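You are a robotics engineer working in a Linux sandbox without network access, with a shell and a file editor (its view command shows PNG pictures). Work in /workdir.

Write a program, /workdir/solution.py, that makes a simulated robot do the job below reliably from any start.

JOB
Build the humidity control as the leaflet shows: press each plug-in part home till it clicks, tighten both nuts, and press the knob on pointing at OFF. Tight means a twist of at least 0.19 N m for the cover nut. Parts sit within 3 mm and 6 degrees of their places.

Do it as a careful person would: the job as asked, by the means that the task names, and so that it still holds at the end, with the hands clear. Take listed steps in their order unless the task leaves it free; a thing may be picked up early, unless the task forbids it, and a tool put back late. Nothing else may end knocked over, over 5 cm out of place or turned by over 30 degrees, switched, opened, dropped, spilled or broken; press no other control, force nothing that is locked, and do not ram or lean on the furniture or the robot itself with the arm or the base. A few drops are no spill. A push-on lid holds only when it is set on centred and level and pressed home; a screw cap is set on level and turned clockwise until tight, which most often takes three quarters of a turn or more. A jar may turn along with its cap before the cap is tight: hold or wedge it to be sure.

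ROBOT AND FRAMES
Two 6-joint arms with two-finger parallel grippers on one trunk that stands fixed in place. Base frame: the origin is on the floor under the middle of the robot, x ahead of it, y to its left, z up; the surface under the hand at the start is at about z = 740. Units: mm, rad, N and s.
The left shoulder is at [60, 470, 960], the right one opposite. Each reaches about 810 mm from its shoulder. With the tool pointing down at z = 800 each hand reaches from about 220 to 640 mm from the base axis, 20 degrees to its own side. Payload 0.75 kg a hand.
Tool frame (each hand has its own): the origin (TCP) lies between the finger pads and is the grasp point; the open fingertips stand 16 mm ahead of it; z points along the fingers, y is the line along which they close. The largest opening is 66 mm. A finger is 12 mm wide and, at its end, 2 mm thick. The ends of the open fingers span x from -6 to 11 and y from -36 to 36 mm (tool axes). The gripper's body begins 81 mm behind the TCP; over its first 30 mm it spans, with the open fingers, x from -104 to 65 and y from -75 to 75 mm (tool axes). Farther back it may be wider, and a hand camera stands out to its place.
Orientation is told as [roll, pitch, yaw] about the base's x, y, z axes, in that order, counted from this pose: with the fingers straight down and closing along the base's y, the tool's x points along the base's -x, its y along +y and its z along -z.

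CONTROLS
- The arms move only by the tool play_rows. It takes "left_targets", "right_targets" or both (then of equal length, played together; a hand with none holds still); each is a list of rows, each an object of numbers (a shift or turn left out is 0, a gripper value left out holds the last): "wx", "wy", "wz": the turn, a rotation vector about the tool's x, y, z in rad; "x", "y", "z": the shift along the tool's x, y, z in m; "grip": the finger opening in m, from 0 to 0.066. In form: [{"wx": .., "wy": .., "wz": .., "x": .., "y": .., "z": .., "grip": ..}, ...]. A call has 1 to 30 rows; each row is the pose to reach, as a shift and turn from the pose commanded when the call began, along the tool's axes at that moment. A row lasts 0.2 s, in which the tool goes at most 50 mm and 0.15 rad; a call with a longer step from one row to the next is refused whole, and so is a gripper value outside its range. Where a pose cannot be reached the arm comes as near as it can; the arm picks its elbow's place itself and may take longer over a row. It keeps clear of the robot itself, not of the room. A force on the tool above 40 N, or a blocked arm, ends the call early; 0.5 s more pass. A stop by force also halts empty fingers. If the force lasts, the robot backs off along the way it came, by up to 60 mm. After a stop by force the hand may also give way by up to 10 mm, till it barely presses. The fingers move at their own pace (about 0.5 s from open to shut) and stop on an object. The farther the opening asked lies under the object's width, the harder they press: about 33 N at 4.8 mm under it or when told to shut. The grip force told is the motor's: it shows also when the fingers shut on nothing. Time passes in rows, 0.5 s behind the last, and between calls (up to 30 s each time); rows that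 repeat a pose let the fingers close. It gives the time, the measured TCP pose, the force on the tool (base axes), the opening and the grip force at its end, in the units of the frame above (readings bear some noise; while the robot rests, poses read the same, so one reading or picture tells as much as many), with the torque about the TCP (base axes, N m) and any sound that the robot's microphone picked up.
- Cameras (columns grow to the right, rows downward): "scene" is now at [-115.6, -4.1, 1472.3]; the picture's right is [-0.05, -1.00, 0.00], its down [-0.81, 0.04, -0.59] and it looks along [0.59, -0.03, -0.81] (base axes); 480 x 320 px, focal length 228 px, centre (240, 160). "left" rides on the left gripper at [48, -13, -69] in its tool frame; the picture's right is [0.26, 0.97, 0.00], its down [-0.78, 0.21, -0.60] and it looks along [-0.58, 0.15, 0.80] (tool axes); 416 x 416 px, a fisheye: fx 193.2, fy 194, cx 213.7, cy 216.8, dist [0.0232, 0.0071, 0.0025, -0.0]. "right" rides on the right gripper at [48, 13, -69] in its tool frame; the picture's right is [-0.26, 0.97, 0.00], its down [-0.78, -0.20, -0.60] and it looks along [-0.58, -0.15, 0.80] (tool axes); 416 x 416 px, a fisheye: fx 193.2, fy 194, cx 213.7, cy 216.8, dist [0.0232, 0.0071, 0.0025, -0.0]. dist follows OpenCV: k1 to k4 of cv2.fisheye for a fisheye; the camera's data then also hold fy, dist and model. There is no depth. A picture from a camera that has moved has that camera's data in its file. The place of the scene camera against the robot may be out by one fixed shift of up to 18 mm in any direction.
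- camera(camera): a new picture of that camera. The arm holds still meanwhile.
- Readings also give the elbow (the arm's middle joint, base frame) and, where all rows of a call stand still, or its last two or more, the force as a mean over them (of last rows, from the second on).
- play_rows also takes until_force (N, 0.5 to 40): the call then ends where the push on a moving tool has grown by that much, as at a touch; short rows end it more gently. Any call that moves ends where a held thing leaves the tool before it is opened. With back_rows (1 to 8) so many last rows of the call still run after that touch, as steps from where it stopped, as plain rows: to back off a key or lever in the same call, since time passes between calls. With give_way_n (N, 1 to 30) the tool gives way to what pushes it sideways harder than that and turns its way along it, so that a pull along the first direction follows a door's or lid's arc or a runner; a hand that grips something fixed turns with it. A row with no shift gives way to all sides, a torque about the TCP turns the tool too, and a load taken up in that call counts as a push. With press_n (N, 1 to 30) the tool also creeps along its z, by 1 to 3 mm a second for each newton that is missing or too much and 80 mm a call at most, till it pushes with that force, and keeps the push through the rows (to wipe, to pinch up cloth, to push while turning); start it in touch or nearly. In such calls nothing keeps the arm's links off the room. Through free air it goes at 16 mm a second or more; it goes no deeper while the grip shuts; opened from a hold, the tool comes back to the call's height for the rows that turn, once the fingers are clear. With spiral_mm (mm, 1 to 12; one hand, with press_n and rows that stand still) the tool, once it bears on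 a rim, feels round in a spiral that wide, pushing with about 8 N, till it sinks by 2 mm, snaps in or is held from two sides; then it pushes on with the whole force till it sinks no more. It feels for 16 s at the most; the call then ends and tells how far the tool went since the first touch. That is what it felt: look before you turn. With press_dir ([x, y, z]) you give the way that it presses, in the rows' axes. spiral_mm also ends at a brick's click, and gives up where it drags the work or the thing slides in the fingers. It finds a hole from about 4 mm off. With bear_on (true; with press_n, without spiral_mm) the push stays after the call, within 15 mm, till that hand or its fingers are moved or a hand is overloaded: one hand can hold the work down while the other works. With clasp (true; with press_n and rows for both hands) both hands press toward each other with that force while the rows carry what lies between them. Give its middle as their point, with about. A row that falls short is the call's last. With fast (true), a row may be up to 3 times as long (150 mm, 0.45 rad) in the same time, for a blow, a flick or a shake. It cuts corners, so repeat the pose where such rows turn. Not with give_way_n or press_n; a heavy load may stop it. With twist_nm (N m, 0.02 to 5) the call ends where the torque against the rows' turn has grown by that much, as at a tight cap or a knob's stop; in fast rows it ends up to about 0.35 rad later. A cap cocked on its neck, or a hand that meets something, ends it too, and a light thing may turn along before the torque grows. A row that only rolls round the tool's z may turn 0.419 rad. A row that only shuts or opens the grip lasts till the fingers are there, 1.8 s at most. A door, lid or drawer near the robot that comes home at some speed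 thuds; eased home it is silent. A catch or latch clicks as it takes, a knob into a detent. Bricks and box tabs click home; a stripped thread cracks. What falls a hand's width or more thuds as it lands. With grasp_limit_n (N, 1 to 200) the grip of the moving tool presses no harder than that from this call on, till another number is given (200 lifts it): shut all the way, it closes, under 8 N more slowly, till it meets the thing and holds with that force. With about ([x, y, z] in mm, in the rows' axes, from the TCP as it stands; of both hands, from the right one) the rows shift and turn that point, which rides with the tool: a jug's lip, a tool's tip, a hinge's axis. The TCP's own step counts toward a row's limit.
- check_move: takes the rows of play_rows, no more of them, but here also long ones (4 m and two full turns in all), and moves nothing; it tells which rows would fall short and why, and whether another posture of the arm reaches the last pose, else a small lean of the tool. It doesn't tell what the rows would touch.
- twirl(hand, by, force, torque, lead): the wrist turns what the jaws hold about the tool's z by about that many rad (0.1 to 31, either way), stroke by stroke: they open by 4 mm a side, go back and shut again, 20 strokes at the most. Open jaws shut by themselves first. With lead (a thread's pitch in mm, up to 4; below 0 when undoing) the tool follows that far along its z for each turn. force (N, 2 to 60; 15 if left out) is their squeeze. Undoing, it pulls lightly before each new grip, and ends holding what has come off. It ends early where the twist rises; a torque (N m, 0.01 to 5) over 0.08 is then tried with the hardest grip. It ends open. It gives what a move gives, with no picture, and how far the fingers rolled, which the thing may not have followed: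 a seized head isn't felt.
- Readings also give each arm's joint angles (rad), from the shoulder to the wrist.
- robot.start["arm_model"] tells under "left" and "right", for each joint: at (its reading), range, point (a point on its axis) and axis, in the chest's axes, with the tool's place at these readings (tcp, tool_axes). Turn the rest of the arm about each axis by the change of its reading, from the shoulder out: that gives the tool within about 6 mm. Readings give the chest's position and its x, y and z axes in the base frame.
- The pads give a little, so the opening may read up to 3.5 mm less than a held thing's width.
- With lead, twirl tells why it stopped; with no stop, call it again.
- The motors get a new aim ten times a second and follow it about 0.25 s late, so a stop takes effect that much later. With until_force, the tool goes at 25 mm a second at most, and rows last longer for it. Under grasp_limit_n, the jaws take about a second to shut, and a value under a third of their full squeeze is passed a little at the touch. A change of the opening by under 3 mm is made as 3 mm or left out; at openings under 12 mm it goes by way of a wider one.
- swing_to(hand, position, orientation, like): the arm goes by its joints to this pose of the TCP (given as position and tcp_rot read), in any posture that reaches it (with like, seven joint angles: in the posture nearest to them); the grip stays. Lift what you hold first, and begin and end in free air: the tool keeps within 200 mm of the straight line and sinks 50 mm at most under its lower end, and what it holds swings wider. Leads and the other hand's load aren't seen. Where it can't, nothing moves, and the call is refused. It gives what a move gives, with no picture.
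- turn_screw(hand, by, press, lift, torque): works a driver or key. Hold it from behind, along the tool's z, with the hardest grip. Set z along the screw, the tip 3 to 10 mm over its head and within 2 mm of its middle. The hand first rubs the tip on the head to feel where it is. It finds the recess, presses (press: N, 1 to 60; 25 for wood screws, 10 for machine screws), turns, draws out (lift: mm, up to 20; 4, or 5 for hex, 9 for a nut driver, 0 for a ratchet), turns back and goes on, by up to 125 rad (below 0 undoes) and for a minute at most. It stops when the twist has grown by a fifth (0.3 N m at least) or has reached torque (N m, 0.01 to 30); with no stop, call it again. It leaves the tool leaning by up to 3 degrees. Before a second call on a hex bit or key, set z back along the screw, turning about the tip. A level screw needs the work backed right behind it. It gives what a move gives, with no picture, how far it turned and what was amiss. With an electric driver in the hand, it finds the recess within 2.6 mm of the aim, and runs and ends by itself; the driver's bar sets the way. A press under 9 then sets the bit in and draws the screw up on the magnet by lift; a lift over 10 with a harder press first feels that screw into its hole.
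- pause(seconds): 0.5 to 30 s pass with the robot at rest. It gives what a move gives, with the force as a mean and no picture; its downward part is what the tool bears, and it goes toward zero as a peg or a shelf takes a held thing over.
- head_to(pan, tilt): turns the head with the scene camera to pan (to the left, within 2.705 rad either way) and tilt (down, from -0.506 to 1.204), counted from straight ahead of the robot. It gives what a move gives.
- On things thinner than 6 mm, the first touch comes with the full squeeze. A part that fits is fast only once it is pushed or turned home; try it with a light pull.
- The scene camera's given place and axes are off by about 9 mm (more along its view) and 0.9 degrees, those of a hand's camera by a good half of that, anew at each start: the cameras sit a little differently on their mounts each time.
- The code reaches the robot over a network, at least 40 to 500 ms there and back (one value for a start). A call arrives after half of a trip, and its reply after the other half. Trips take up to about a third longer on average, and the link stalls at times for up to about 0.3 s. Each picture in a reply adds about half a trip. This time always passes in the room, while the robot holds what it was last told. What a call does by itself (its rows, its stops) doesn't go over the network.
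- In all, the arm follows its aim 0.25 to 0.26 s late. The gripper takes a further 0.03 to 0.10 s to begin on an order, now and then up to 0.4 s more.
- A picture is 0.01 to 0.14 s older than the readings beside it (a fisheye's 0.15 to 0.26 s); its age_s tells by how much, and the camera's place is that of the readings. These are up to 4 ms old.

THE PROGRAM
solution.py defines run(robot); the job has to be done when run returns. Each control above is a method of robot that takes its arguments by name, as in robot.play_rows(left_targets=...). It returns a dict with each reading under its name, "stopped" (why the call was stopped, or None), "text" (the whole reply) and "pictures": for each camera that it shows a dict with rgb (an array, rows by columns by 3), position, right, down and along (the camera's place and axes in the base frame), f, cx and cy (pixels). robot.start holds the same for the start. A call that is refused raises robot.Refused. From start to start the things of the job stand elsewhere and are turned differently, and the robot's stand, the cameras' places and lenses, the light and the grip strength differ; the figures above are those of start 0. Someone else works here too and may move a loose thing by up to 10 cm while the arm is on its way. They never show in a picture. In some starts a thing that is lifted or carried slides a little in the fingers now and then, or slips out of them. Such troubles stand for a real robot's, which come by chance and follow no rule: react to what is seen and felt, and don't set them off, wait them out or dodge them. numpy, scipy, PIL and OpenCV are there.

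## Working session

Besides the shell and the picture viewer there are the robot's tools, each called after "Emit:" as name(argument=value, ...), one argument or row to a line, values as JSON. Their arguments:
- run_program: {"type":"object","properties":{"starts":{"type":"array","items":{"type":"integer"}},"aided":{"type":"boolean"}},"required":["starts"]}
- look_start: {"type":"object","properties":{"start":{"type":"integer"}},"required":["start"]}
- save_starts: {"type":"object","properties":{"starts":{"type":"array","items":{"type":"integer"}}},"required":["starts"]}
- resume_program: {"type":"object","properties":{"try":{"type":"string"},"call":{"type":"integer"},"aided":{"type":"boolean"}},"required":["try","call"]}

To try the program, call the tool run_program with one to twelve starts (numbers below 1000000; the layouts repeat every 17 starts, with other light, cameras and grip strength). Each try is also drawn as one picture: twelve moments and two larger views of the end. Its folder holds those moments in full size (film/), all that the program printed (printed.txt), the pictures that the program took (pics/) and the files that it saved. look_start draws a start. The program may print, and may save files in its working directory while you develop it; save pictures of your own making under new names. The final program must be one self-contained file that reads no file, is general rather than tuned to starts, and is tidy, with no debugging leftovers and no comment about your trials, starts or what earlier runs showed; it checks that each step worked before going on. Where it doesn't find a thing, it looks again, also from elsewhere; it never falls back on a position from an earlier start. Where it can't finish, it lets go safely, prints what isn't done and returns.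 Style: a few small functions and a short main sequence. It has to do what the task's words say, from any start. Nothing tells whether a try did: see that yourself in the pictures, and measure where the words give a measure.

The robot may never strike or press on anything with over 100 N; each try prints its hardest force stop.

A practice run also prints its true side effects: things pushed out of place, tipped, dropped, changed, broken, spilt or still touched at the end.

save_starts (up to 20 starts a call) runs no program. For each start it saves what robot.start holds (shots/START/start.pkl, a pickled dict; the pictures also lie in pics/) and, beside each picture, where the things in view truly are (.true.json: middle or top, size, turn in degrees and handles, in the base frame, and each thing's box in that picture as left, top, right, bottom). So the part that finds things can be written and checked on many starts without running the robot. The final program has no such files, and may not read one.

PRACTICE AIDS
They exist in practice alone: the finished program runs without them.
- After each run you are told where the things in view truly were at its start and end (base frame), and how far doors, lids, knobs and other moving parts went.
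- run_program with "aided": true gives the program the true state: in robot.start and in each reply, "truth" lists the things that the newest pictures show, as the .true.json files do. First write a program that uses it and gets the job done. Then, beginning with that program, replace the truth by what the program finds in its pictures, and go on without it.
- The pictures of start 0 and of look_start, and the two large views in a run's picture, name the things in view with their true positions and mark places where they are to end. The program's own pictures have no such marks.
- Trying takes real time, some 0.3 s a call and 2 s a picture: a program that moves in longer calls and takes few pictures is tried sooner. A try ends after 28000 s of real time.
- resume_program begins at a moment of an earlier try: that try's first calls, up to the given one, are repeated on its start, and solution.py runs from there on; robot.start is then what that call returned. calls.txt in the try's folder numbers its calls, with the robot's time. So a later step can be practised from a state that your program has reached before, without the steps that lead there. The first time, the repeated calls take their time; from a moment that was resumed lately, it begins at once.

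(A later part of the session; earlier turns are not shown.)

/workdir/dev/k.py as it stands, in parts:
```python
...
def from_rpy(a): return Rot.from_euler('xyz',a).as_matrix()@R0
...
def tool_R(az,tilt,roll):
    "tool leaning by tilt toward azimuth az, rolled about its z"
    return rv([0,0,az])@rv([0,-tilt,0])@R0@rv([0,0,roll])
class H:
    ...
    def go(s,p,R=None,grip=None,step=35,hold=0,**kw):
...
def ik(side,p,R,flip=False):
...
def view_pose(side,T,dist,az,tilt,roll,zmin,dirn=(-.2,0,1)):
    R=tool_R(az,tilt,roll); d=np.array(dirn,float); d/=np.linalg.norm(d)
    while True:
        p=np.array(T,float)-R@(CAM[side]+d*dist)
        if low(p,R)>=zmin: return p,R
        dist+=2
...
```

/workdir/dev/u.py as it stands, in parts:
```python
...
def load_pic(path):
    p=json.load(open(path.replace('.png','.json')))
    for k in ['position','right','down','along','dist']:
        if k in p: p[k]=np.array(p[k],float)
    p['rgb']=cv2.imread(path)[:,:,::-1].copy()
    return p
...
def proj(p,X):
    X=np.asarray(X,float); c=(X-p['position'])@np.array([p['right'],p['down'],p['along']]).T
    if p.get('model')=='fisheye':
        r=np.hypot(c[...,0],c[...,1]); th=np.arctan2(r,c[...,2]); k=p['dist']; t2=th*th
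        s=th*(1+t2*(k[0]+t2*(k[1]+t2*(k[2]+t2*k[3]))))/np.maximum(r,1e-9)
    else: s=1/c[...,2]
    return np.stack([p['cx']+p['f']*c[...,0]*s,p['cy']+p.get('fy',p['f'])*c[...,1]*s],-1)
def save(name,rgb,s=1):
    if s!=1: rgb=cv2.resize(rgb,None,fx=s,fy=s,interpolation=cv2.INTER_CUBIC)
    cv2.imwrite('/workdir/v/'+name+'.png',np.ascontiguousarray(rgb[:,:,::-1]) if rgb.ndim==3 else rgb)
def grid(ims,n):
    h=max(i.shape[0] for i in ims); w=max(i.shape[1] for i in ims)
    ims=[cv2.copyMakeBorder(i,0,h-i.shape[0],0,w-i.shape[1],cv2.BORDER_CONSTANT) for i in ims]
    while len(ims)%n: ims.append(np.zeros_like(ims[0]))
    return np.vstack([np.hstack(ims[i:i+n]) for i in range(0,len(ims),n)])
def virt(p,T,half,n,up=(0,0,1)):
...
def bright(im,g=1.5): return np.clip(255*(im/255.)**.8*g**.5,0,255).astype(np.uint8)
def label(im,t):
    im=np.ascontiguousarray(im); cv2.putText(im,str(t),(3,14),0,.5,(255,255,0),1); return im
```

View /workdir/v/a.png

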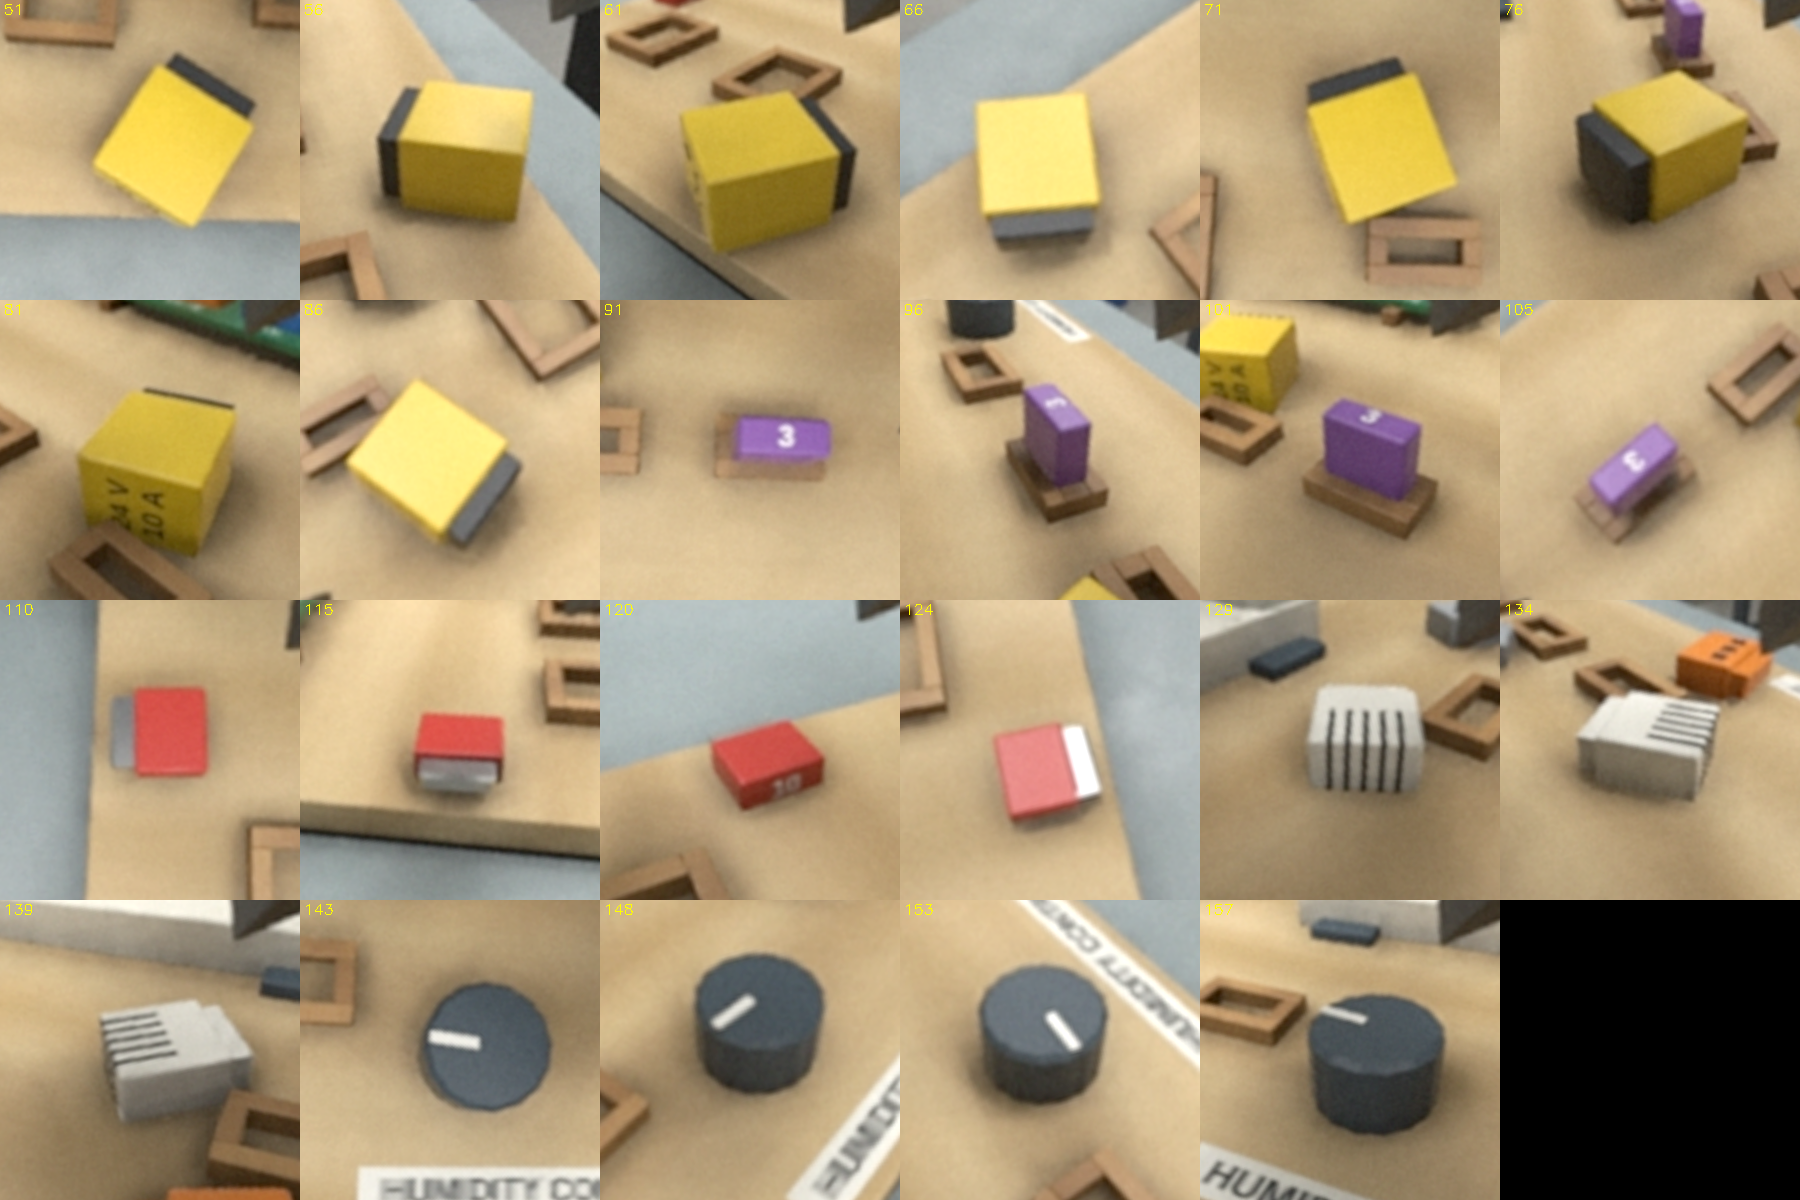

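View /workdir/v/b.png

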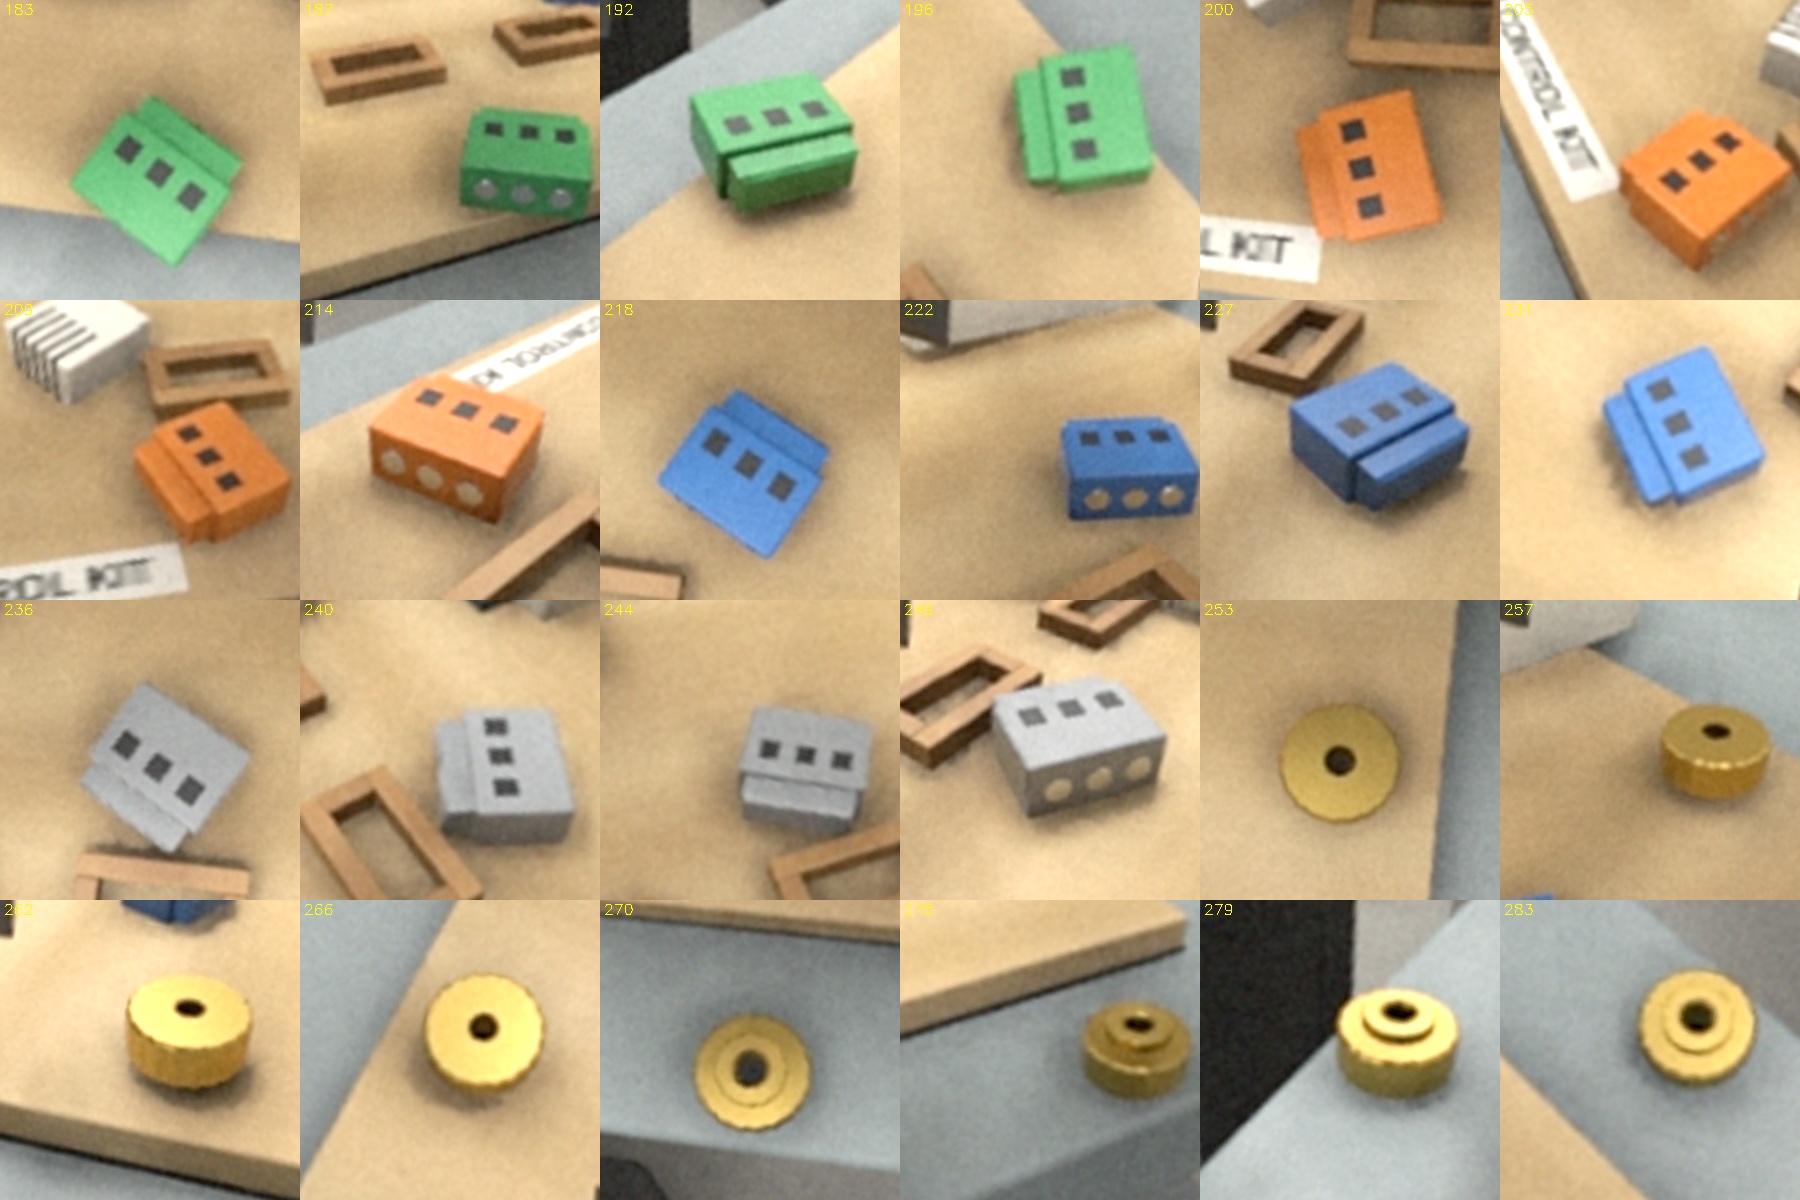

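```bash
cd /workdir/dev; python3 -c "
from u import *
D='../runs/005_start0/pics/'
ims=[]
for n in [162,164,168,173]: ims.append(label(bright(virt(load_pic(D+f'{n:03d}_left.png'),(515,60,770),130,480)['rgb'],1.1),n))
for n in [288,290,294,298]: ims.append(label(bright(virt(load_pic(D+f'{n:03d}_right.png'),(599,-290,800),130,480)['rgb'],1.1),n))
save('a',grid(ims,4))
"
```

```text
(no output)
```

View /workdir/v/a.png

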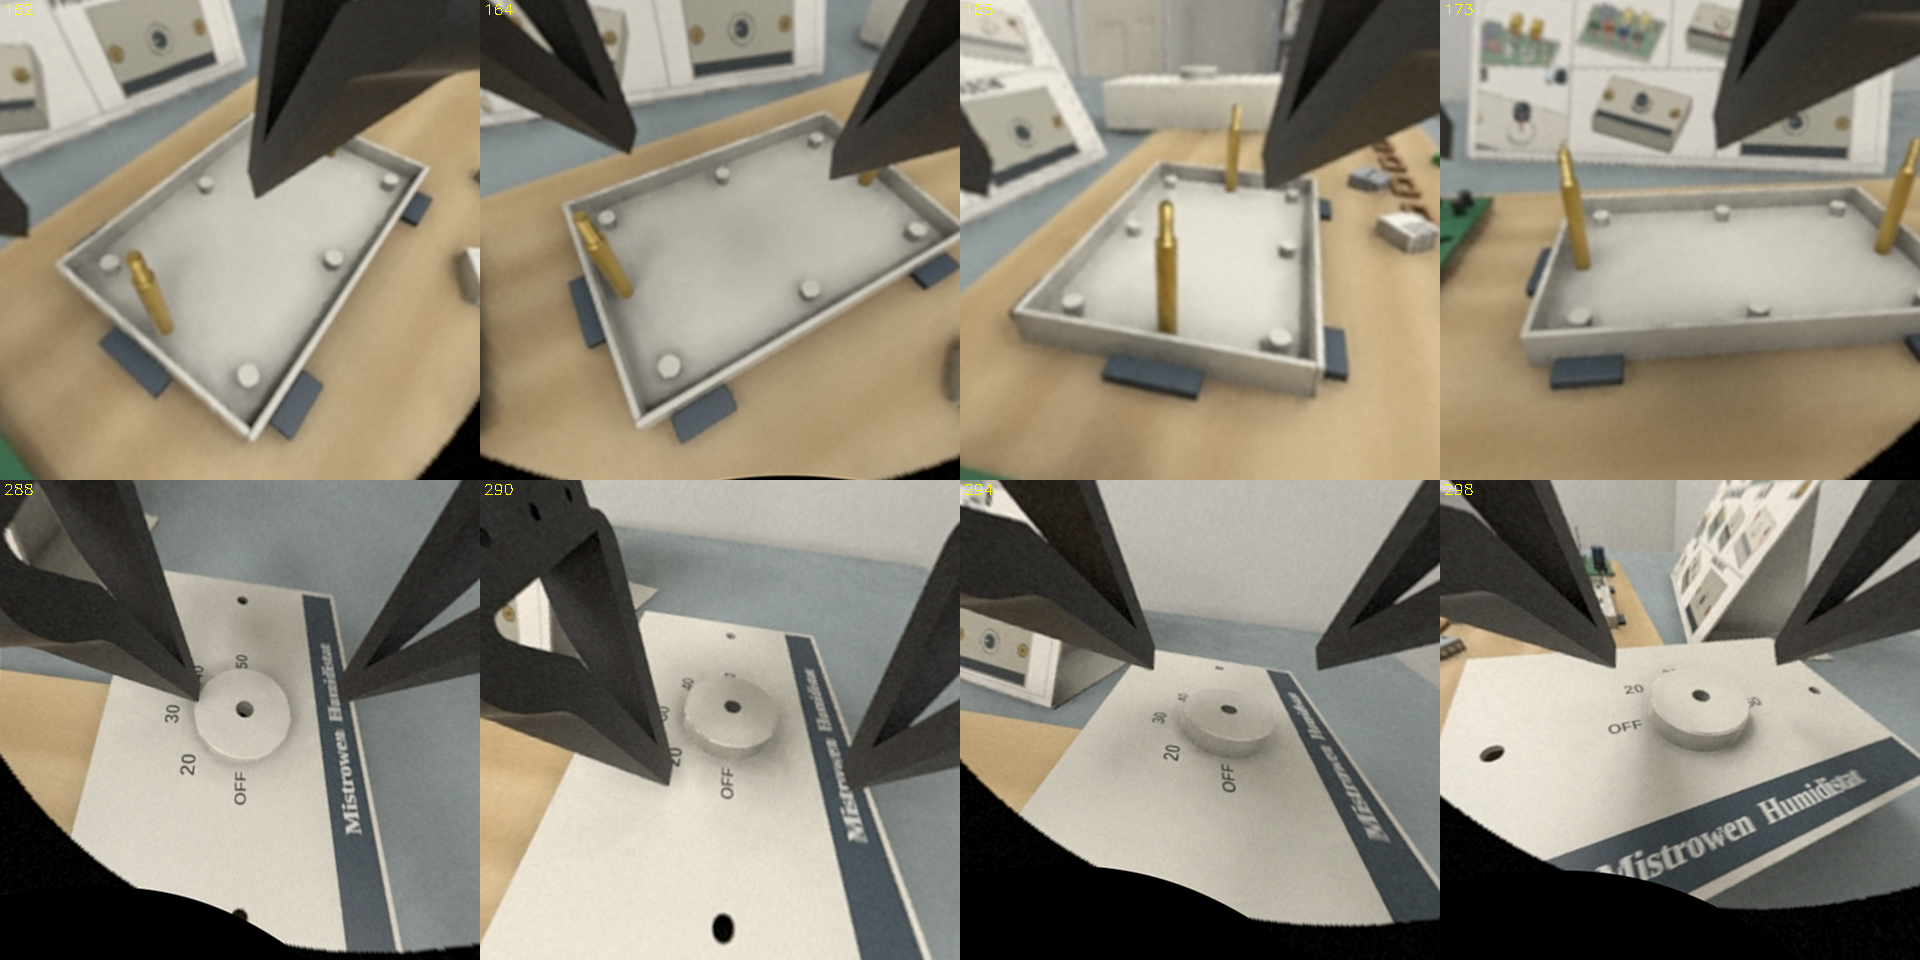

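```bash
cd /workdir; cat dev/k.py > solution.py; cat >> solution.py <<'EOF'
import pickle
def run(robot):
    L=H(robot,'left'); Rt=H(robot,'right'); log=[]
    def snap(c):
        r=robot.camera(camera=c); r2=robot.pause(seconds=.5); log.append({k:v for k,v in r2.items() if k!='text'})
    Rt.go([250,-300,1050])
    L.go([330,100,930],tool_R(0,0,0))
    def aim(dz=0):
        R=tool_R(np.pi/2-.25,1.0,0); p,R=view_pose('right',[330,100,1010+dz],260,np.pi/2-.25,1.35,0,800,dirn=(-.15,0,1)); print(ik('right',p,R)); Rt.go(p,R,hold=2)
    aim()
    for az in [0,-.78,-1.57,-2.3,-3.1]:
        L.go([330,100,930],tool_R(az,0,0),hold=2); snap('right')
        if az in(0,-1.57):
            L.go(L.p,grip=0,hold=4); snap('right'); snap('left'); L.go(L.p,grip=66,hold=4)
    L.go([330,100,930],tool_R(-1.57,0,0),hold=2)
    L.go([330,100,1000],tool_R(-1.57,.7,0),hold=2); snap('right')
    L.go([330,100,1000],tool_R(-1.57,1.4,0),hold=2); snap('right')
    for g in [66,50,40,30,20,10,0]:
        L.go(L.p,grip=g,hold=4); Rt.go(Rt.p,grip=g,hold=4); snap('left'); snap('right')
    pickle.dump(log,open('log.pkl','wb'))
EOF
```

```text
(no output)
```

Emit:
run_program(
  starts=[0],
)

```text
start 0: the program ran to its end; ended at 92 s after 79 calls; force stops 0; side effects: none; picture: runs/006_start0/film.png
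truly, at the start (base frame, mm): circuit board middle [540.0, 295.0, 796.0], turned -90.0 degrees; control cover middle [599.0, -290.0, 781.0], turned 6.0 degrees; plug-in relay middle [330.0, 274.0, 763.0], turned 74.0 degrees; plug-in relay middle [403.0, 250.0, 763.0], turned 20.0 degrees; purple fuse middle [375.0, 185.0, 764.0], turned -90.0 degrees; red fuse middle [416.0, 403.0, 756.0], turned 2.0 degrees; humidity sensor middle [392.0, -7.0, 759.0], turned -146.0 degrees; green terminal plug middle [320.0, -180.0, 758.0], turned -120.0 degrees; orange terminal plug middle [340.0, -30.0, 758.0], turned 19.0 degrees; blue terminal plug middle [409.0, -249.0, 758.0], turned -117.0 degrees; grey terminal plug middle [404.0, -98.0, 758.0], turned 60.0 degrees; cover nut middle [424.0, -318.0, 758.0], turned 8.0 degrees; cover nut middle [276.0, -300.0, 746.0], turned 165.0 degrees; control knob middle [358.0, 70.0, 762.0], turned -96.0 degrees; control kit board middle [470.0, 40.0, 750.0], turned -90.0 degrees; control case middle [515.0, 40.0, 787.0], turned -90.0 degrees
truly, at the end (base frame, mm): circuit board middle [540.0, 295.0, 796.0], turned -90.0 degrees; control cover middle [599.0, -290.0, 781.0], turned 6.0 degrees; plug-in relay middle [330.0, 274.0, 763.0], turned 74.0 degrees; plug-in relay middle [403.0, 250.0, 763.0], turned 20.0 degrees; purple fuse middle [375.0, 185.0, 764.0], turned -90.0 degrees; red fuse middle [416.0, 403.0, 756.0], turned 2.0 degrees; humidity sensor middle [392.0, -7.0, 759.0], turned -146.0 degrees; green terminal plug middle [320.0, -180.0, 758.0], turned -120.0 degrees; orange terminal plug middle [340.0, -30.0, 758.0], turned 19.0 degrees; blue terminal plug middle [409.0, -249.0, 758.0], turned -117.0 degrees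; grey terminal plug middle [404.0, -98.0, 758.0], turned 60.0 degrees; cover nut middle [424.0, -318.0, 758.0], turned 8.0 degrees; cover nut middle [276.0, -300.0, 746.0], turned 165.0 degrees; control knob middle [358.0, 70.0, 762.0], turned -96.0 degrees; control kit board middle [470.0, 40.0, 750.0], turned -90.0 degrees; control case middle [515.0, 40.0, 787.0], turned -90.0 degrees
   0.  -0.2] F [-2.6, 3.0, -0.6] q [0.941, 0.393, 0.0, 1.459, 0.0, 1.29, -0.635] None
left t 43.9 cmd [ 330.  100. 1000.] err [ 1.3 -1.4 -3.8] [ 0.5  0.4 -0.2] F [5.5, -4.5, 0.1] q [0.73, 0.084, 0.0, 1.84, 0.693, 0.848, -1.213] None
left t 47.5 cmd [ 330.  100. 1000.] err [ 0.5 -1.   6. ] [-0.3 -0.6 -0.1] F [1.0, -1.6, 2.8] q [0.572, 0.157, 0.0, 2.182, 1.866, 1.049, -2.381] None
left t 50.4 cmd [ 330.  100. 1000.] err [ 0.1 -0.8  5.3] [-0.3 -0.5 -0. ] F [0.6, -0.4, 2.0] q [0.571, 0.157, 0.0, 2.183, 1.866, 1.049, -2.381] None
right t 52.0 cmd [ 297.7  -79.1 1060.4] err [-0.9 -0.9  0.6] [ 0.  -0.1  0.2] F [0.6, -0.3, -0.1] q [0.817, -0.122, 0.0, 2.257, 2.087, 0.578, -2.29] None
left t 56.4 cmd [ 330.  100. 1000.] err [ 0.  -0.5  4.2] [-0.3 -0.3 -0.1] F [-1.5, 1.1, 1.3] q [0.571, 0.159, 0.0, 2.185, 1.866, 1.051, -2.381] None
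right t 58.2 cmd [ 297.7  -79.1 1060.4] err [-0.7 -0.8  1. ] [ 0.1 -0.2  0.2] F [-1.4, -1.0, 1.0] q [0.815, -0.122, 0.0, 2.257, 2.093, 0.579, -2.297] None
left t 62.6 cmd [ 330.  100. 1000.] err [-0.4 -0.2  3.4] [-0.1 -0.3 -0.3] F [-2.2, 0.2, 0.9] q [0.571, 0.159, 0.0, 2.187, 1.864, 1.051, -2.381] None
right t 64.5 cmd [ 297.7  -79.1 1060.4] err [-0.6 -0.5  1.4] [ 0.3 -0.3  0.2] F [-1.3, -0.4, 0.6] q [0.815, -0.122, 0.0, 2.257, 2.098, 0.581, -2.304] None
left t 68.9 cmd [ 330.  100. 1000.] err [-0.3  0.   3.4] [-0.3 -0.3 -0.1] F [0.9, -0.1, 0.9] q [0.569, 0.161, 0.0, 2.185, 1.864, 1.054, -2.382] None
right t 70.7 cmd [ 297.7  -79.1 1060.4] err [-1.8 -0.5 -0.1] [0.  0.3 0.4] F [-0.9, -0.5, -1.3] q [0.815, -0.12, 0.0, 2.257, 2.08, 0.581, -2.281] None
left t 74.9 cmd [ 330.  100. 1000.] err [-0.4  0.1  2.8] [-0.1 -0.2 -0.4] F [-1.8, 0.3, 0.9] q [0.569, 0.161, 0.0, 2.187, 1.862, 1.052, -2.381] None
right t 76.7 cmd [ 297.7  -79.1 1060.4] err [-0.1 -0.6  1.4] [ 0.3 -0.3  0.1] F [1.6, 0.9, -0.1] q [0.815, -0.12, 0.0, 2.257, 2.1, 0.579, -2.304] None
left t 81.1 cmd [ 330.  100. 1000.] err [ 0.6 -0.2  3.5] [-0.4 -0.4  0.1] F [-1.2, -0.6, 0.1] q [0.569, 0.162, 0.0, 2.185, 1.869, 1.052, -2.388] None
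right t 82.9 cmd [ 297.7  -79.1 1060.4] err [-0.1 -0.9  0.2] [-0.  -0.3 -0.1] F [-0.2, -0.7, -1.2] q [0.817, -0.12, 0.0, 2.257, 2.098, 0.574, -2.302] None
left t 87.4 cmd [ 330.  100. 1000.] err [ 0.6 -0.1  3.2] [-0.4 -0.4 -0. ] F [-0.8, 1.0, 0.9] q [0.569, 0.162, 0.0, 2.185, 1.869, 1.052, -2.386] None
right t 89.0 cmd [ 297.7  -79.1 1060.4] err [ 0.3 -0.8  0.5] [-0.  -0.3 -0.2] F [0.5, -0.3, 0.7] q [0.817, -0.12, 0.0, 2.257, 2.101, 0.572, -2.304] None
```

```bash
cd /workdir/dev; ls ../runs/006_start0/pics/*.png | xargs -n1 basename | tr '\n' ' '; python3 -c "
from u import *
import glob
fs=sorted(glob.glob('../runs/006_start0/pics/*_right.png'))[1:]
ims=[]
for f in fs[:9]:
    ims.append(label(np.clip(255*(virt(load_pic(f),(330,100,1020),170,560)['rgb']/255.)**.55,0,255).astype(np.uint8),f[-13:-10]))
save('a',grid(ims,3))
"
```

```text
000_left.png 000_right.png 000_scene.png 006_right.png 009_right.png 012_left.png 017_right.png 020_right.png 024_right.png 026_left.png 031_right.png 035_right.png 040_right.png 043_right.png 048_left.png 050_right.png 055_left.png 057_right.png 062_left.png 064_right.png 069_left.png 071_right.png 076_left.png 078_right.png 083_left.png 085_right.png 090_left.png 092_right.png 
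```

View /workdir/v/a.png

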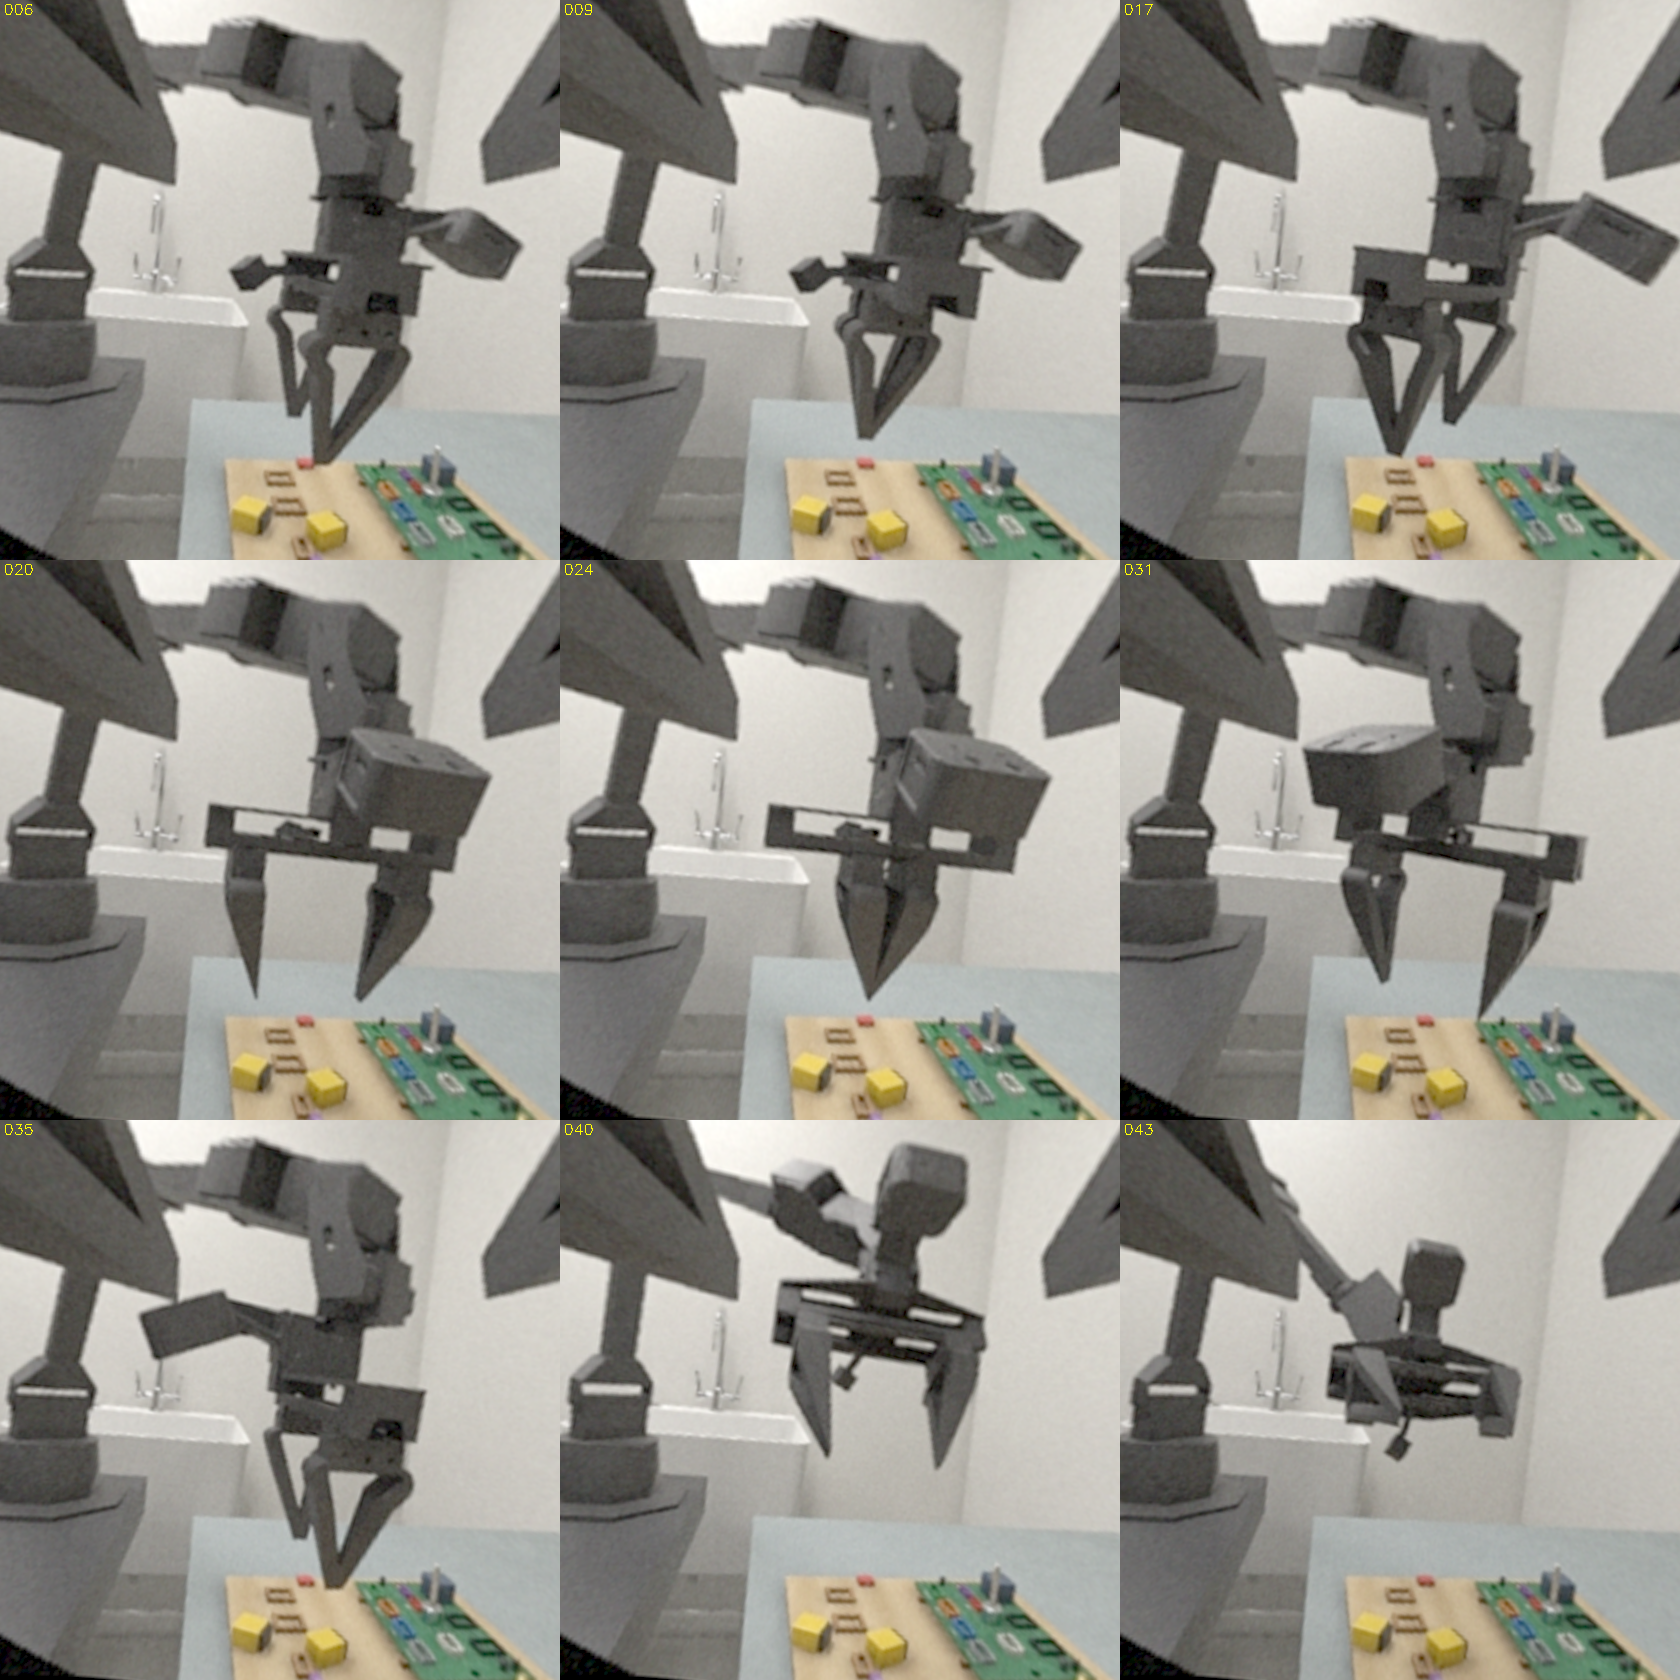

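```bash
cd /workdir/dev; python3 -c "
from u import *
import pickle
D='../runs/006_start0/pics/'
log=pickle.load(open('../runs/006_start0/log.pkl','rb'))
print([(l['left_opening'],l['right_opening']) for l in log[-14:]])
g=lambda im: np.clip(255*(im/255.)**.5,0,255).astype(np.uint8)
ims=[label(cv2.resize(g(load_pic(D+f'{n:03d}_left.png')['rgb'][130:416,70:356]),None,fx=2,fy=2,interpolation=cv2.INTER_CUBIC),n) for n in [48,69,90]]
ims+=[label(cv2.resize(g(load_pic(D+f'{n:03d}_right.png')['rgb'][130:416,70:356]),None,fx=2,fy=2,interpolation=cv2.INTER_CUBIC),n) for n in [50,71,92]]
save('a',grid(ims,3))
"
```

```text
[(65.9, 65.9), (65.9, 65.9), (49.9, 49.9), (49.9, 49.9), (40.0, 40.0), (40.0, 40.0), (30.1, 30.1), (30.1, 30.1), (20.0, 20.0), (20.0, 20.0), (9.9, 9.9), (9.9, 9.9), (0.0, 0.0), (0.0, 0.0)]
```

View /workdir/v/a.png

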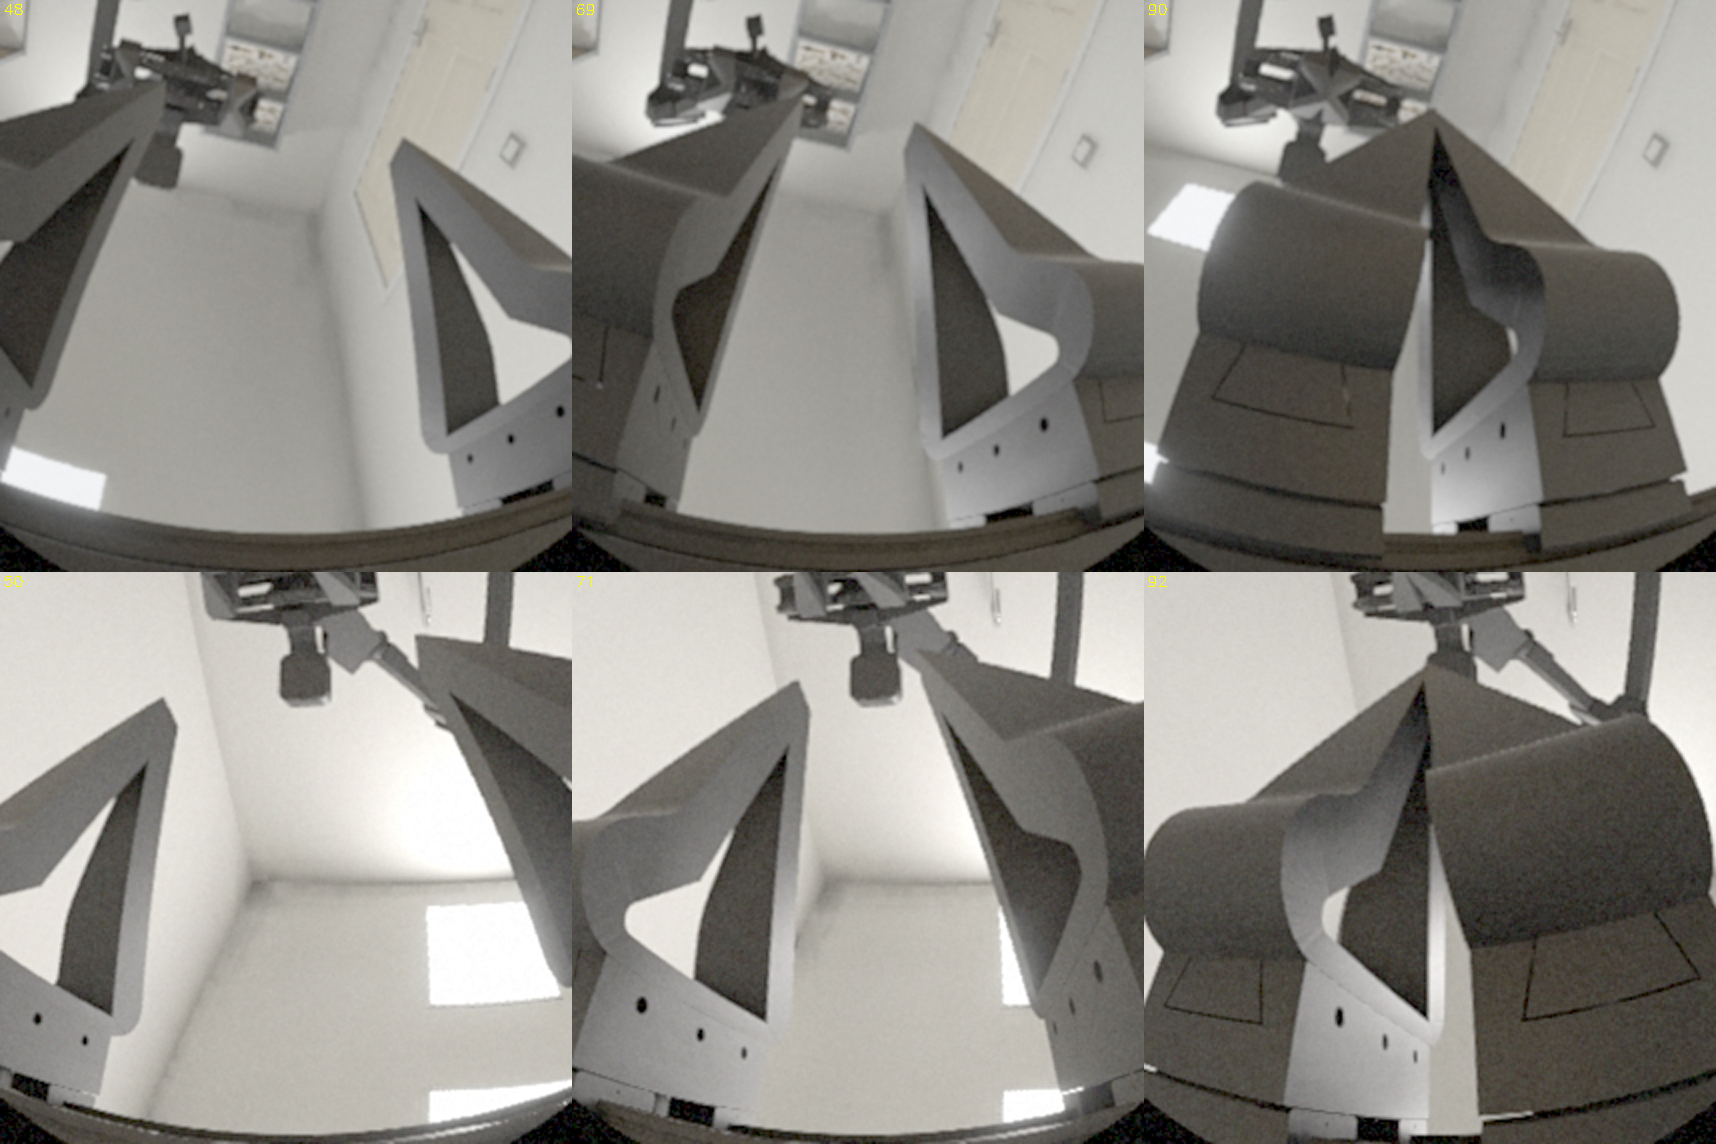

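```bash
cd /workdir/dev; cat > t1.py <<'EOF'
from u import *
from k import *
import pickle
from scipy.optimize import least_squares
d=pickle.load(open('../shots/0/start.pkl','rb'))
cams={}
for s in ['left','right']:
    p=d['pictures'][s]; R=from_rpy(d[s+'_tcp_rot']); t=np.array(d[s+'_position'])
    c=dict(p); c['position']=R.T@(p['position']-t)
    for k in ['right','down','along']: c[k]=R.T@p[k]
    cams[s]=c; print(s,c['position'],c['right'],c['down'],c['along'])
def tri(s,sg,obs):
    def f(P): return np.concatenate([proj(cams[s],np.array([P[0],sg*(P[1]+o/2),P[2]]))-(np.array(uv)/2+[70,130]-.25) for o,uv in obs])
    r=least_squares(f,[0,0,0.]); return r.x.round(1),np.abs(r.fun).max().round(2)
print('L+ A',tri('left',1,[(65.9,(403,140)),(30.1,(345,124)),(0,(288,110))]))
print('L+ B',tri('left',1,[(65.9,(391,167)),(30.1,(333,152))]))
print('L+ C',tri('left',1,[(65.9,(446,437)),(30.1,(370,441)),(0,(289,437))]))
print('L+ E',tri('left',1,[(30.1,(518,259)),(0,(451,247))]))
print('L+ D',tri('left',1,[(65.9,(535,265)),(30.1,(440,247)),(0,(346,237))]))
print('L- A',tri('left',-1,[(65.9,(164,82)),(30.1,(230,95)),(0,(287,110))]))
print('R- A',tri('right',-1,[(65.9,(163,699-572)),(30.1,(797-572,680-572)),(0,(286,665-572))]))
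print('R- B',tri('right',-1,[(65.9,(177,726-572)),(30.1,(810-572,710-572))]))
print('R- C',tri('right',-1,[(65.9,(112,1017-572)),(30.1,(767-572,1022-572)),(0,(284,1020-572))]))
print('R+ A',tri('right',1,[(65.9,(417,635-572)),(30.1,(918-572,649-572)),(0,(287,665-572))]))
# orthophotos
D='../runs/005_start0/pics/'
def ortho(p,x0,x1,y0,y1,z,s):
    X,Y=np.meshgrid(np.arange(x1,x0,-1/s),np.arange(y1,y0,-1/s),indexing='ij')
    m=proj(p,np.stack([X,Y,np.full_like(X,z)],-1)).astype(np.float32)
    return cv2.remap(p['rgb'],m[...,0],m[...,1],cv2.INTER_CUBIC)
save('a',bright(np.hstack([load_pic(D+'017_left.png')['rgb'][0:220,90:360],load_pic(D+'024_left.png')['rgb'][0:220,40:310]])),3.5)
EOF
python3 t1.py
```

```text
left [ 48.08105583 -12.97552192 -69.1584984 ] [0.25571491 0.9667038  0.00203455] [-0.7762546   0.20660376 -0.59557644] [-0.5761501   0.15077591  0.80333668]
right [ 47.28799164  12.00661147 -69.52630529] [-0.25463475  0.96703453  0.00200488] [-0.7761534  -0.20312286 -0.59691512] [-0.57673927 -0.15359365  0.80224267]
L+ A (array([ 4. , -1.3, 19.7]), np.float64(0.67))
L+ B (array([-5.2, -1.3, 19.5]), np.float64(0.3))
L+ C (array([-20.9,   5.6, -50.1]), np.float64(0.92))
L+ E (array([ 13.1,  22.7, -30.5]), np.float64(0.37))
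L+ D (array([ 16.4,   2.7, -35.1]), np.float64(2.05))
L- A (array([ 3.6,  1.7, 21.2]), np.float64(0.53))
R- A (array([ 9.9, -1.4, 14.7]), np.float64(0.61))
R- B (array([ 0.2, -1.1, 16. ]), np.float64(0.25))
R- C (array([-15. ,   5.2, -54.3]), np.float64(0.85))
R+ A (array([ 9. ,  1.4, 17.8]), np.float64(0.7))
```

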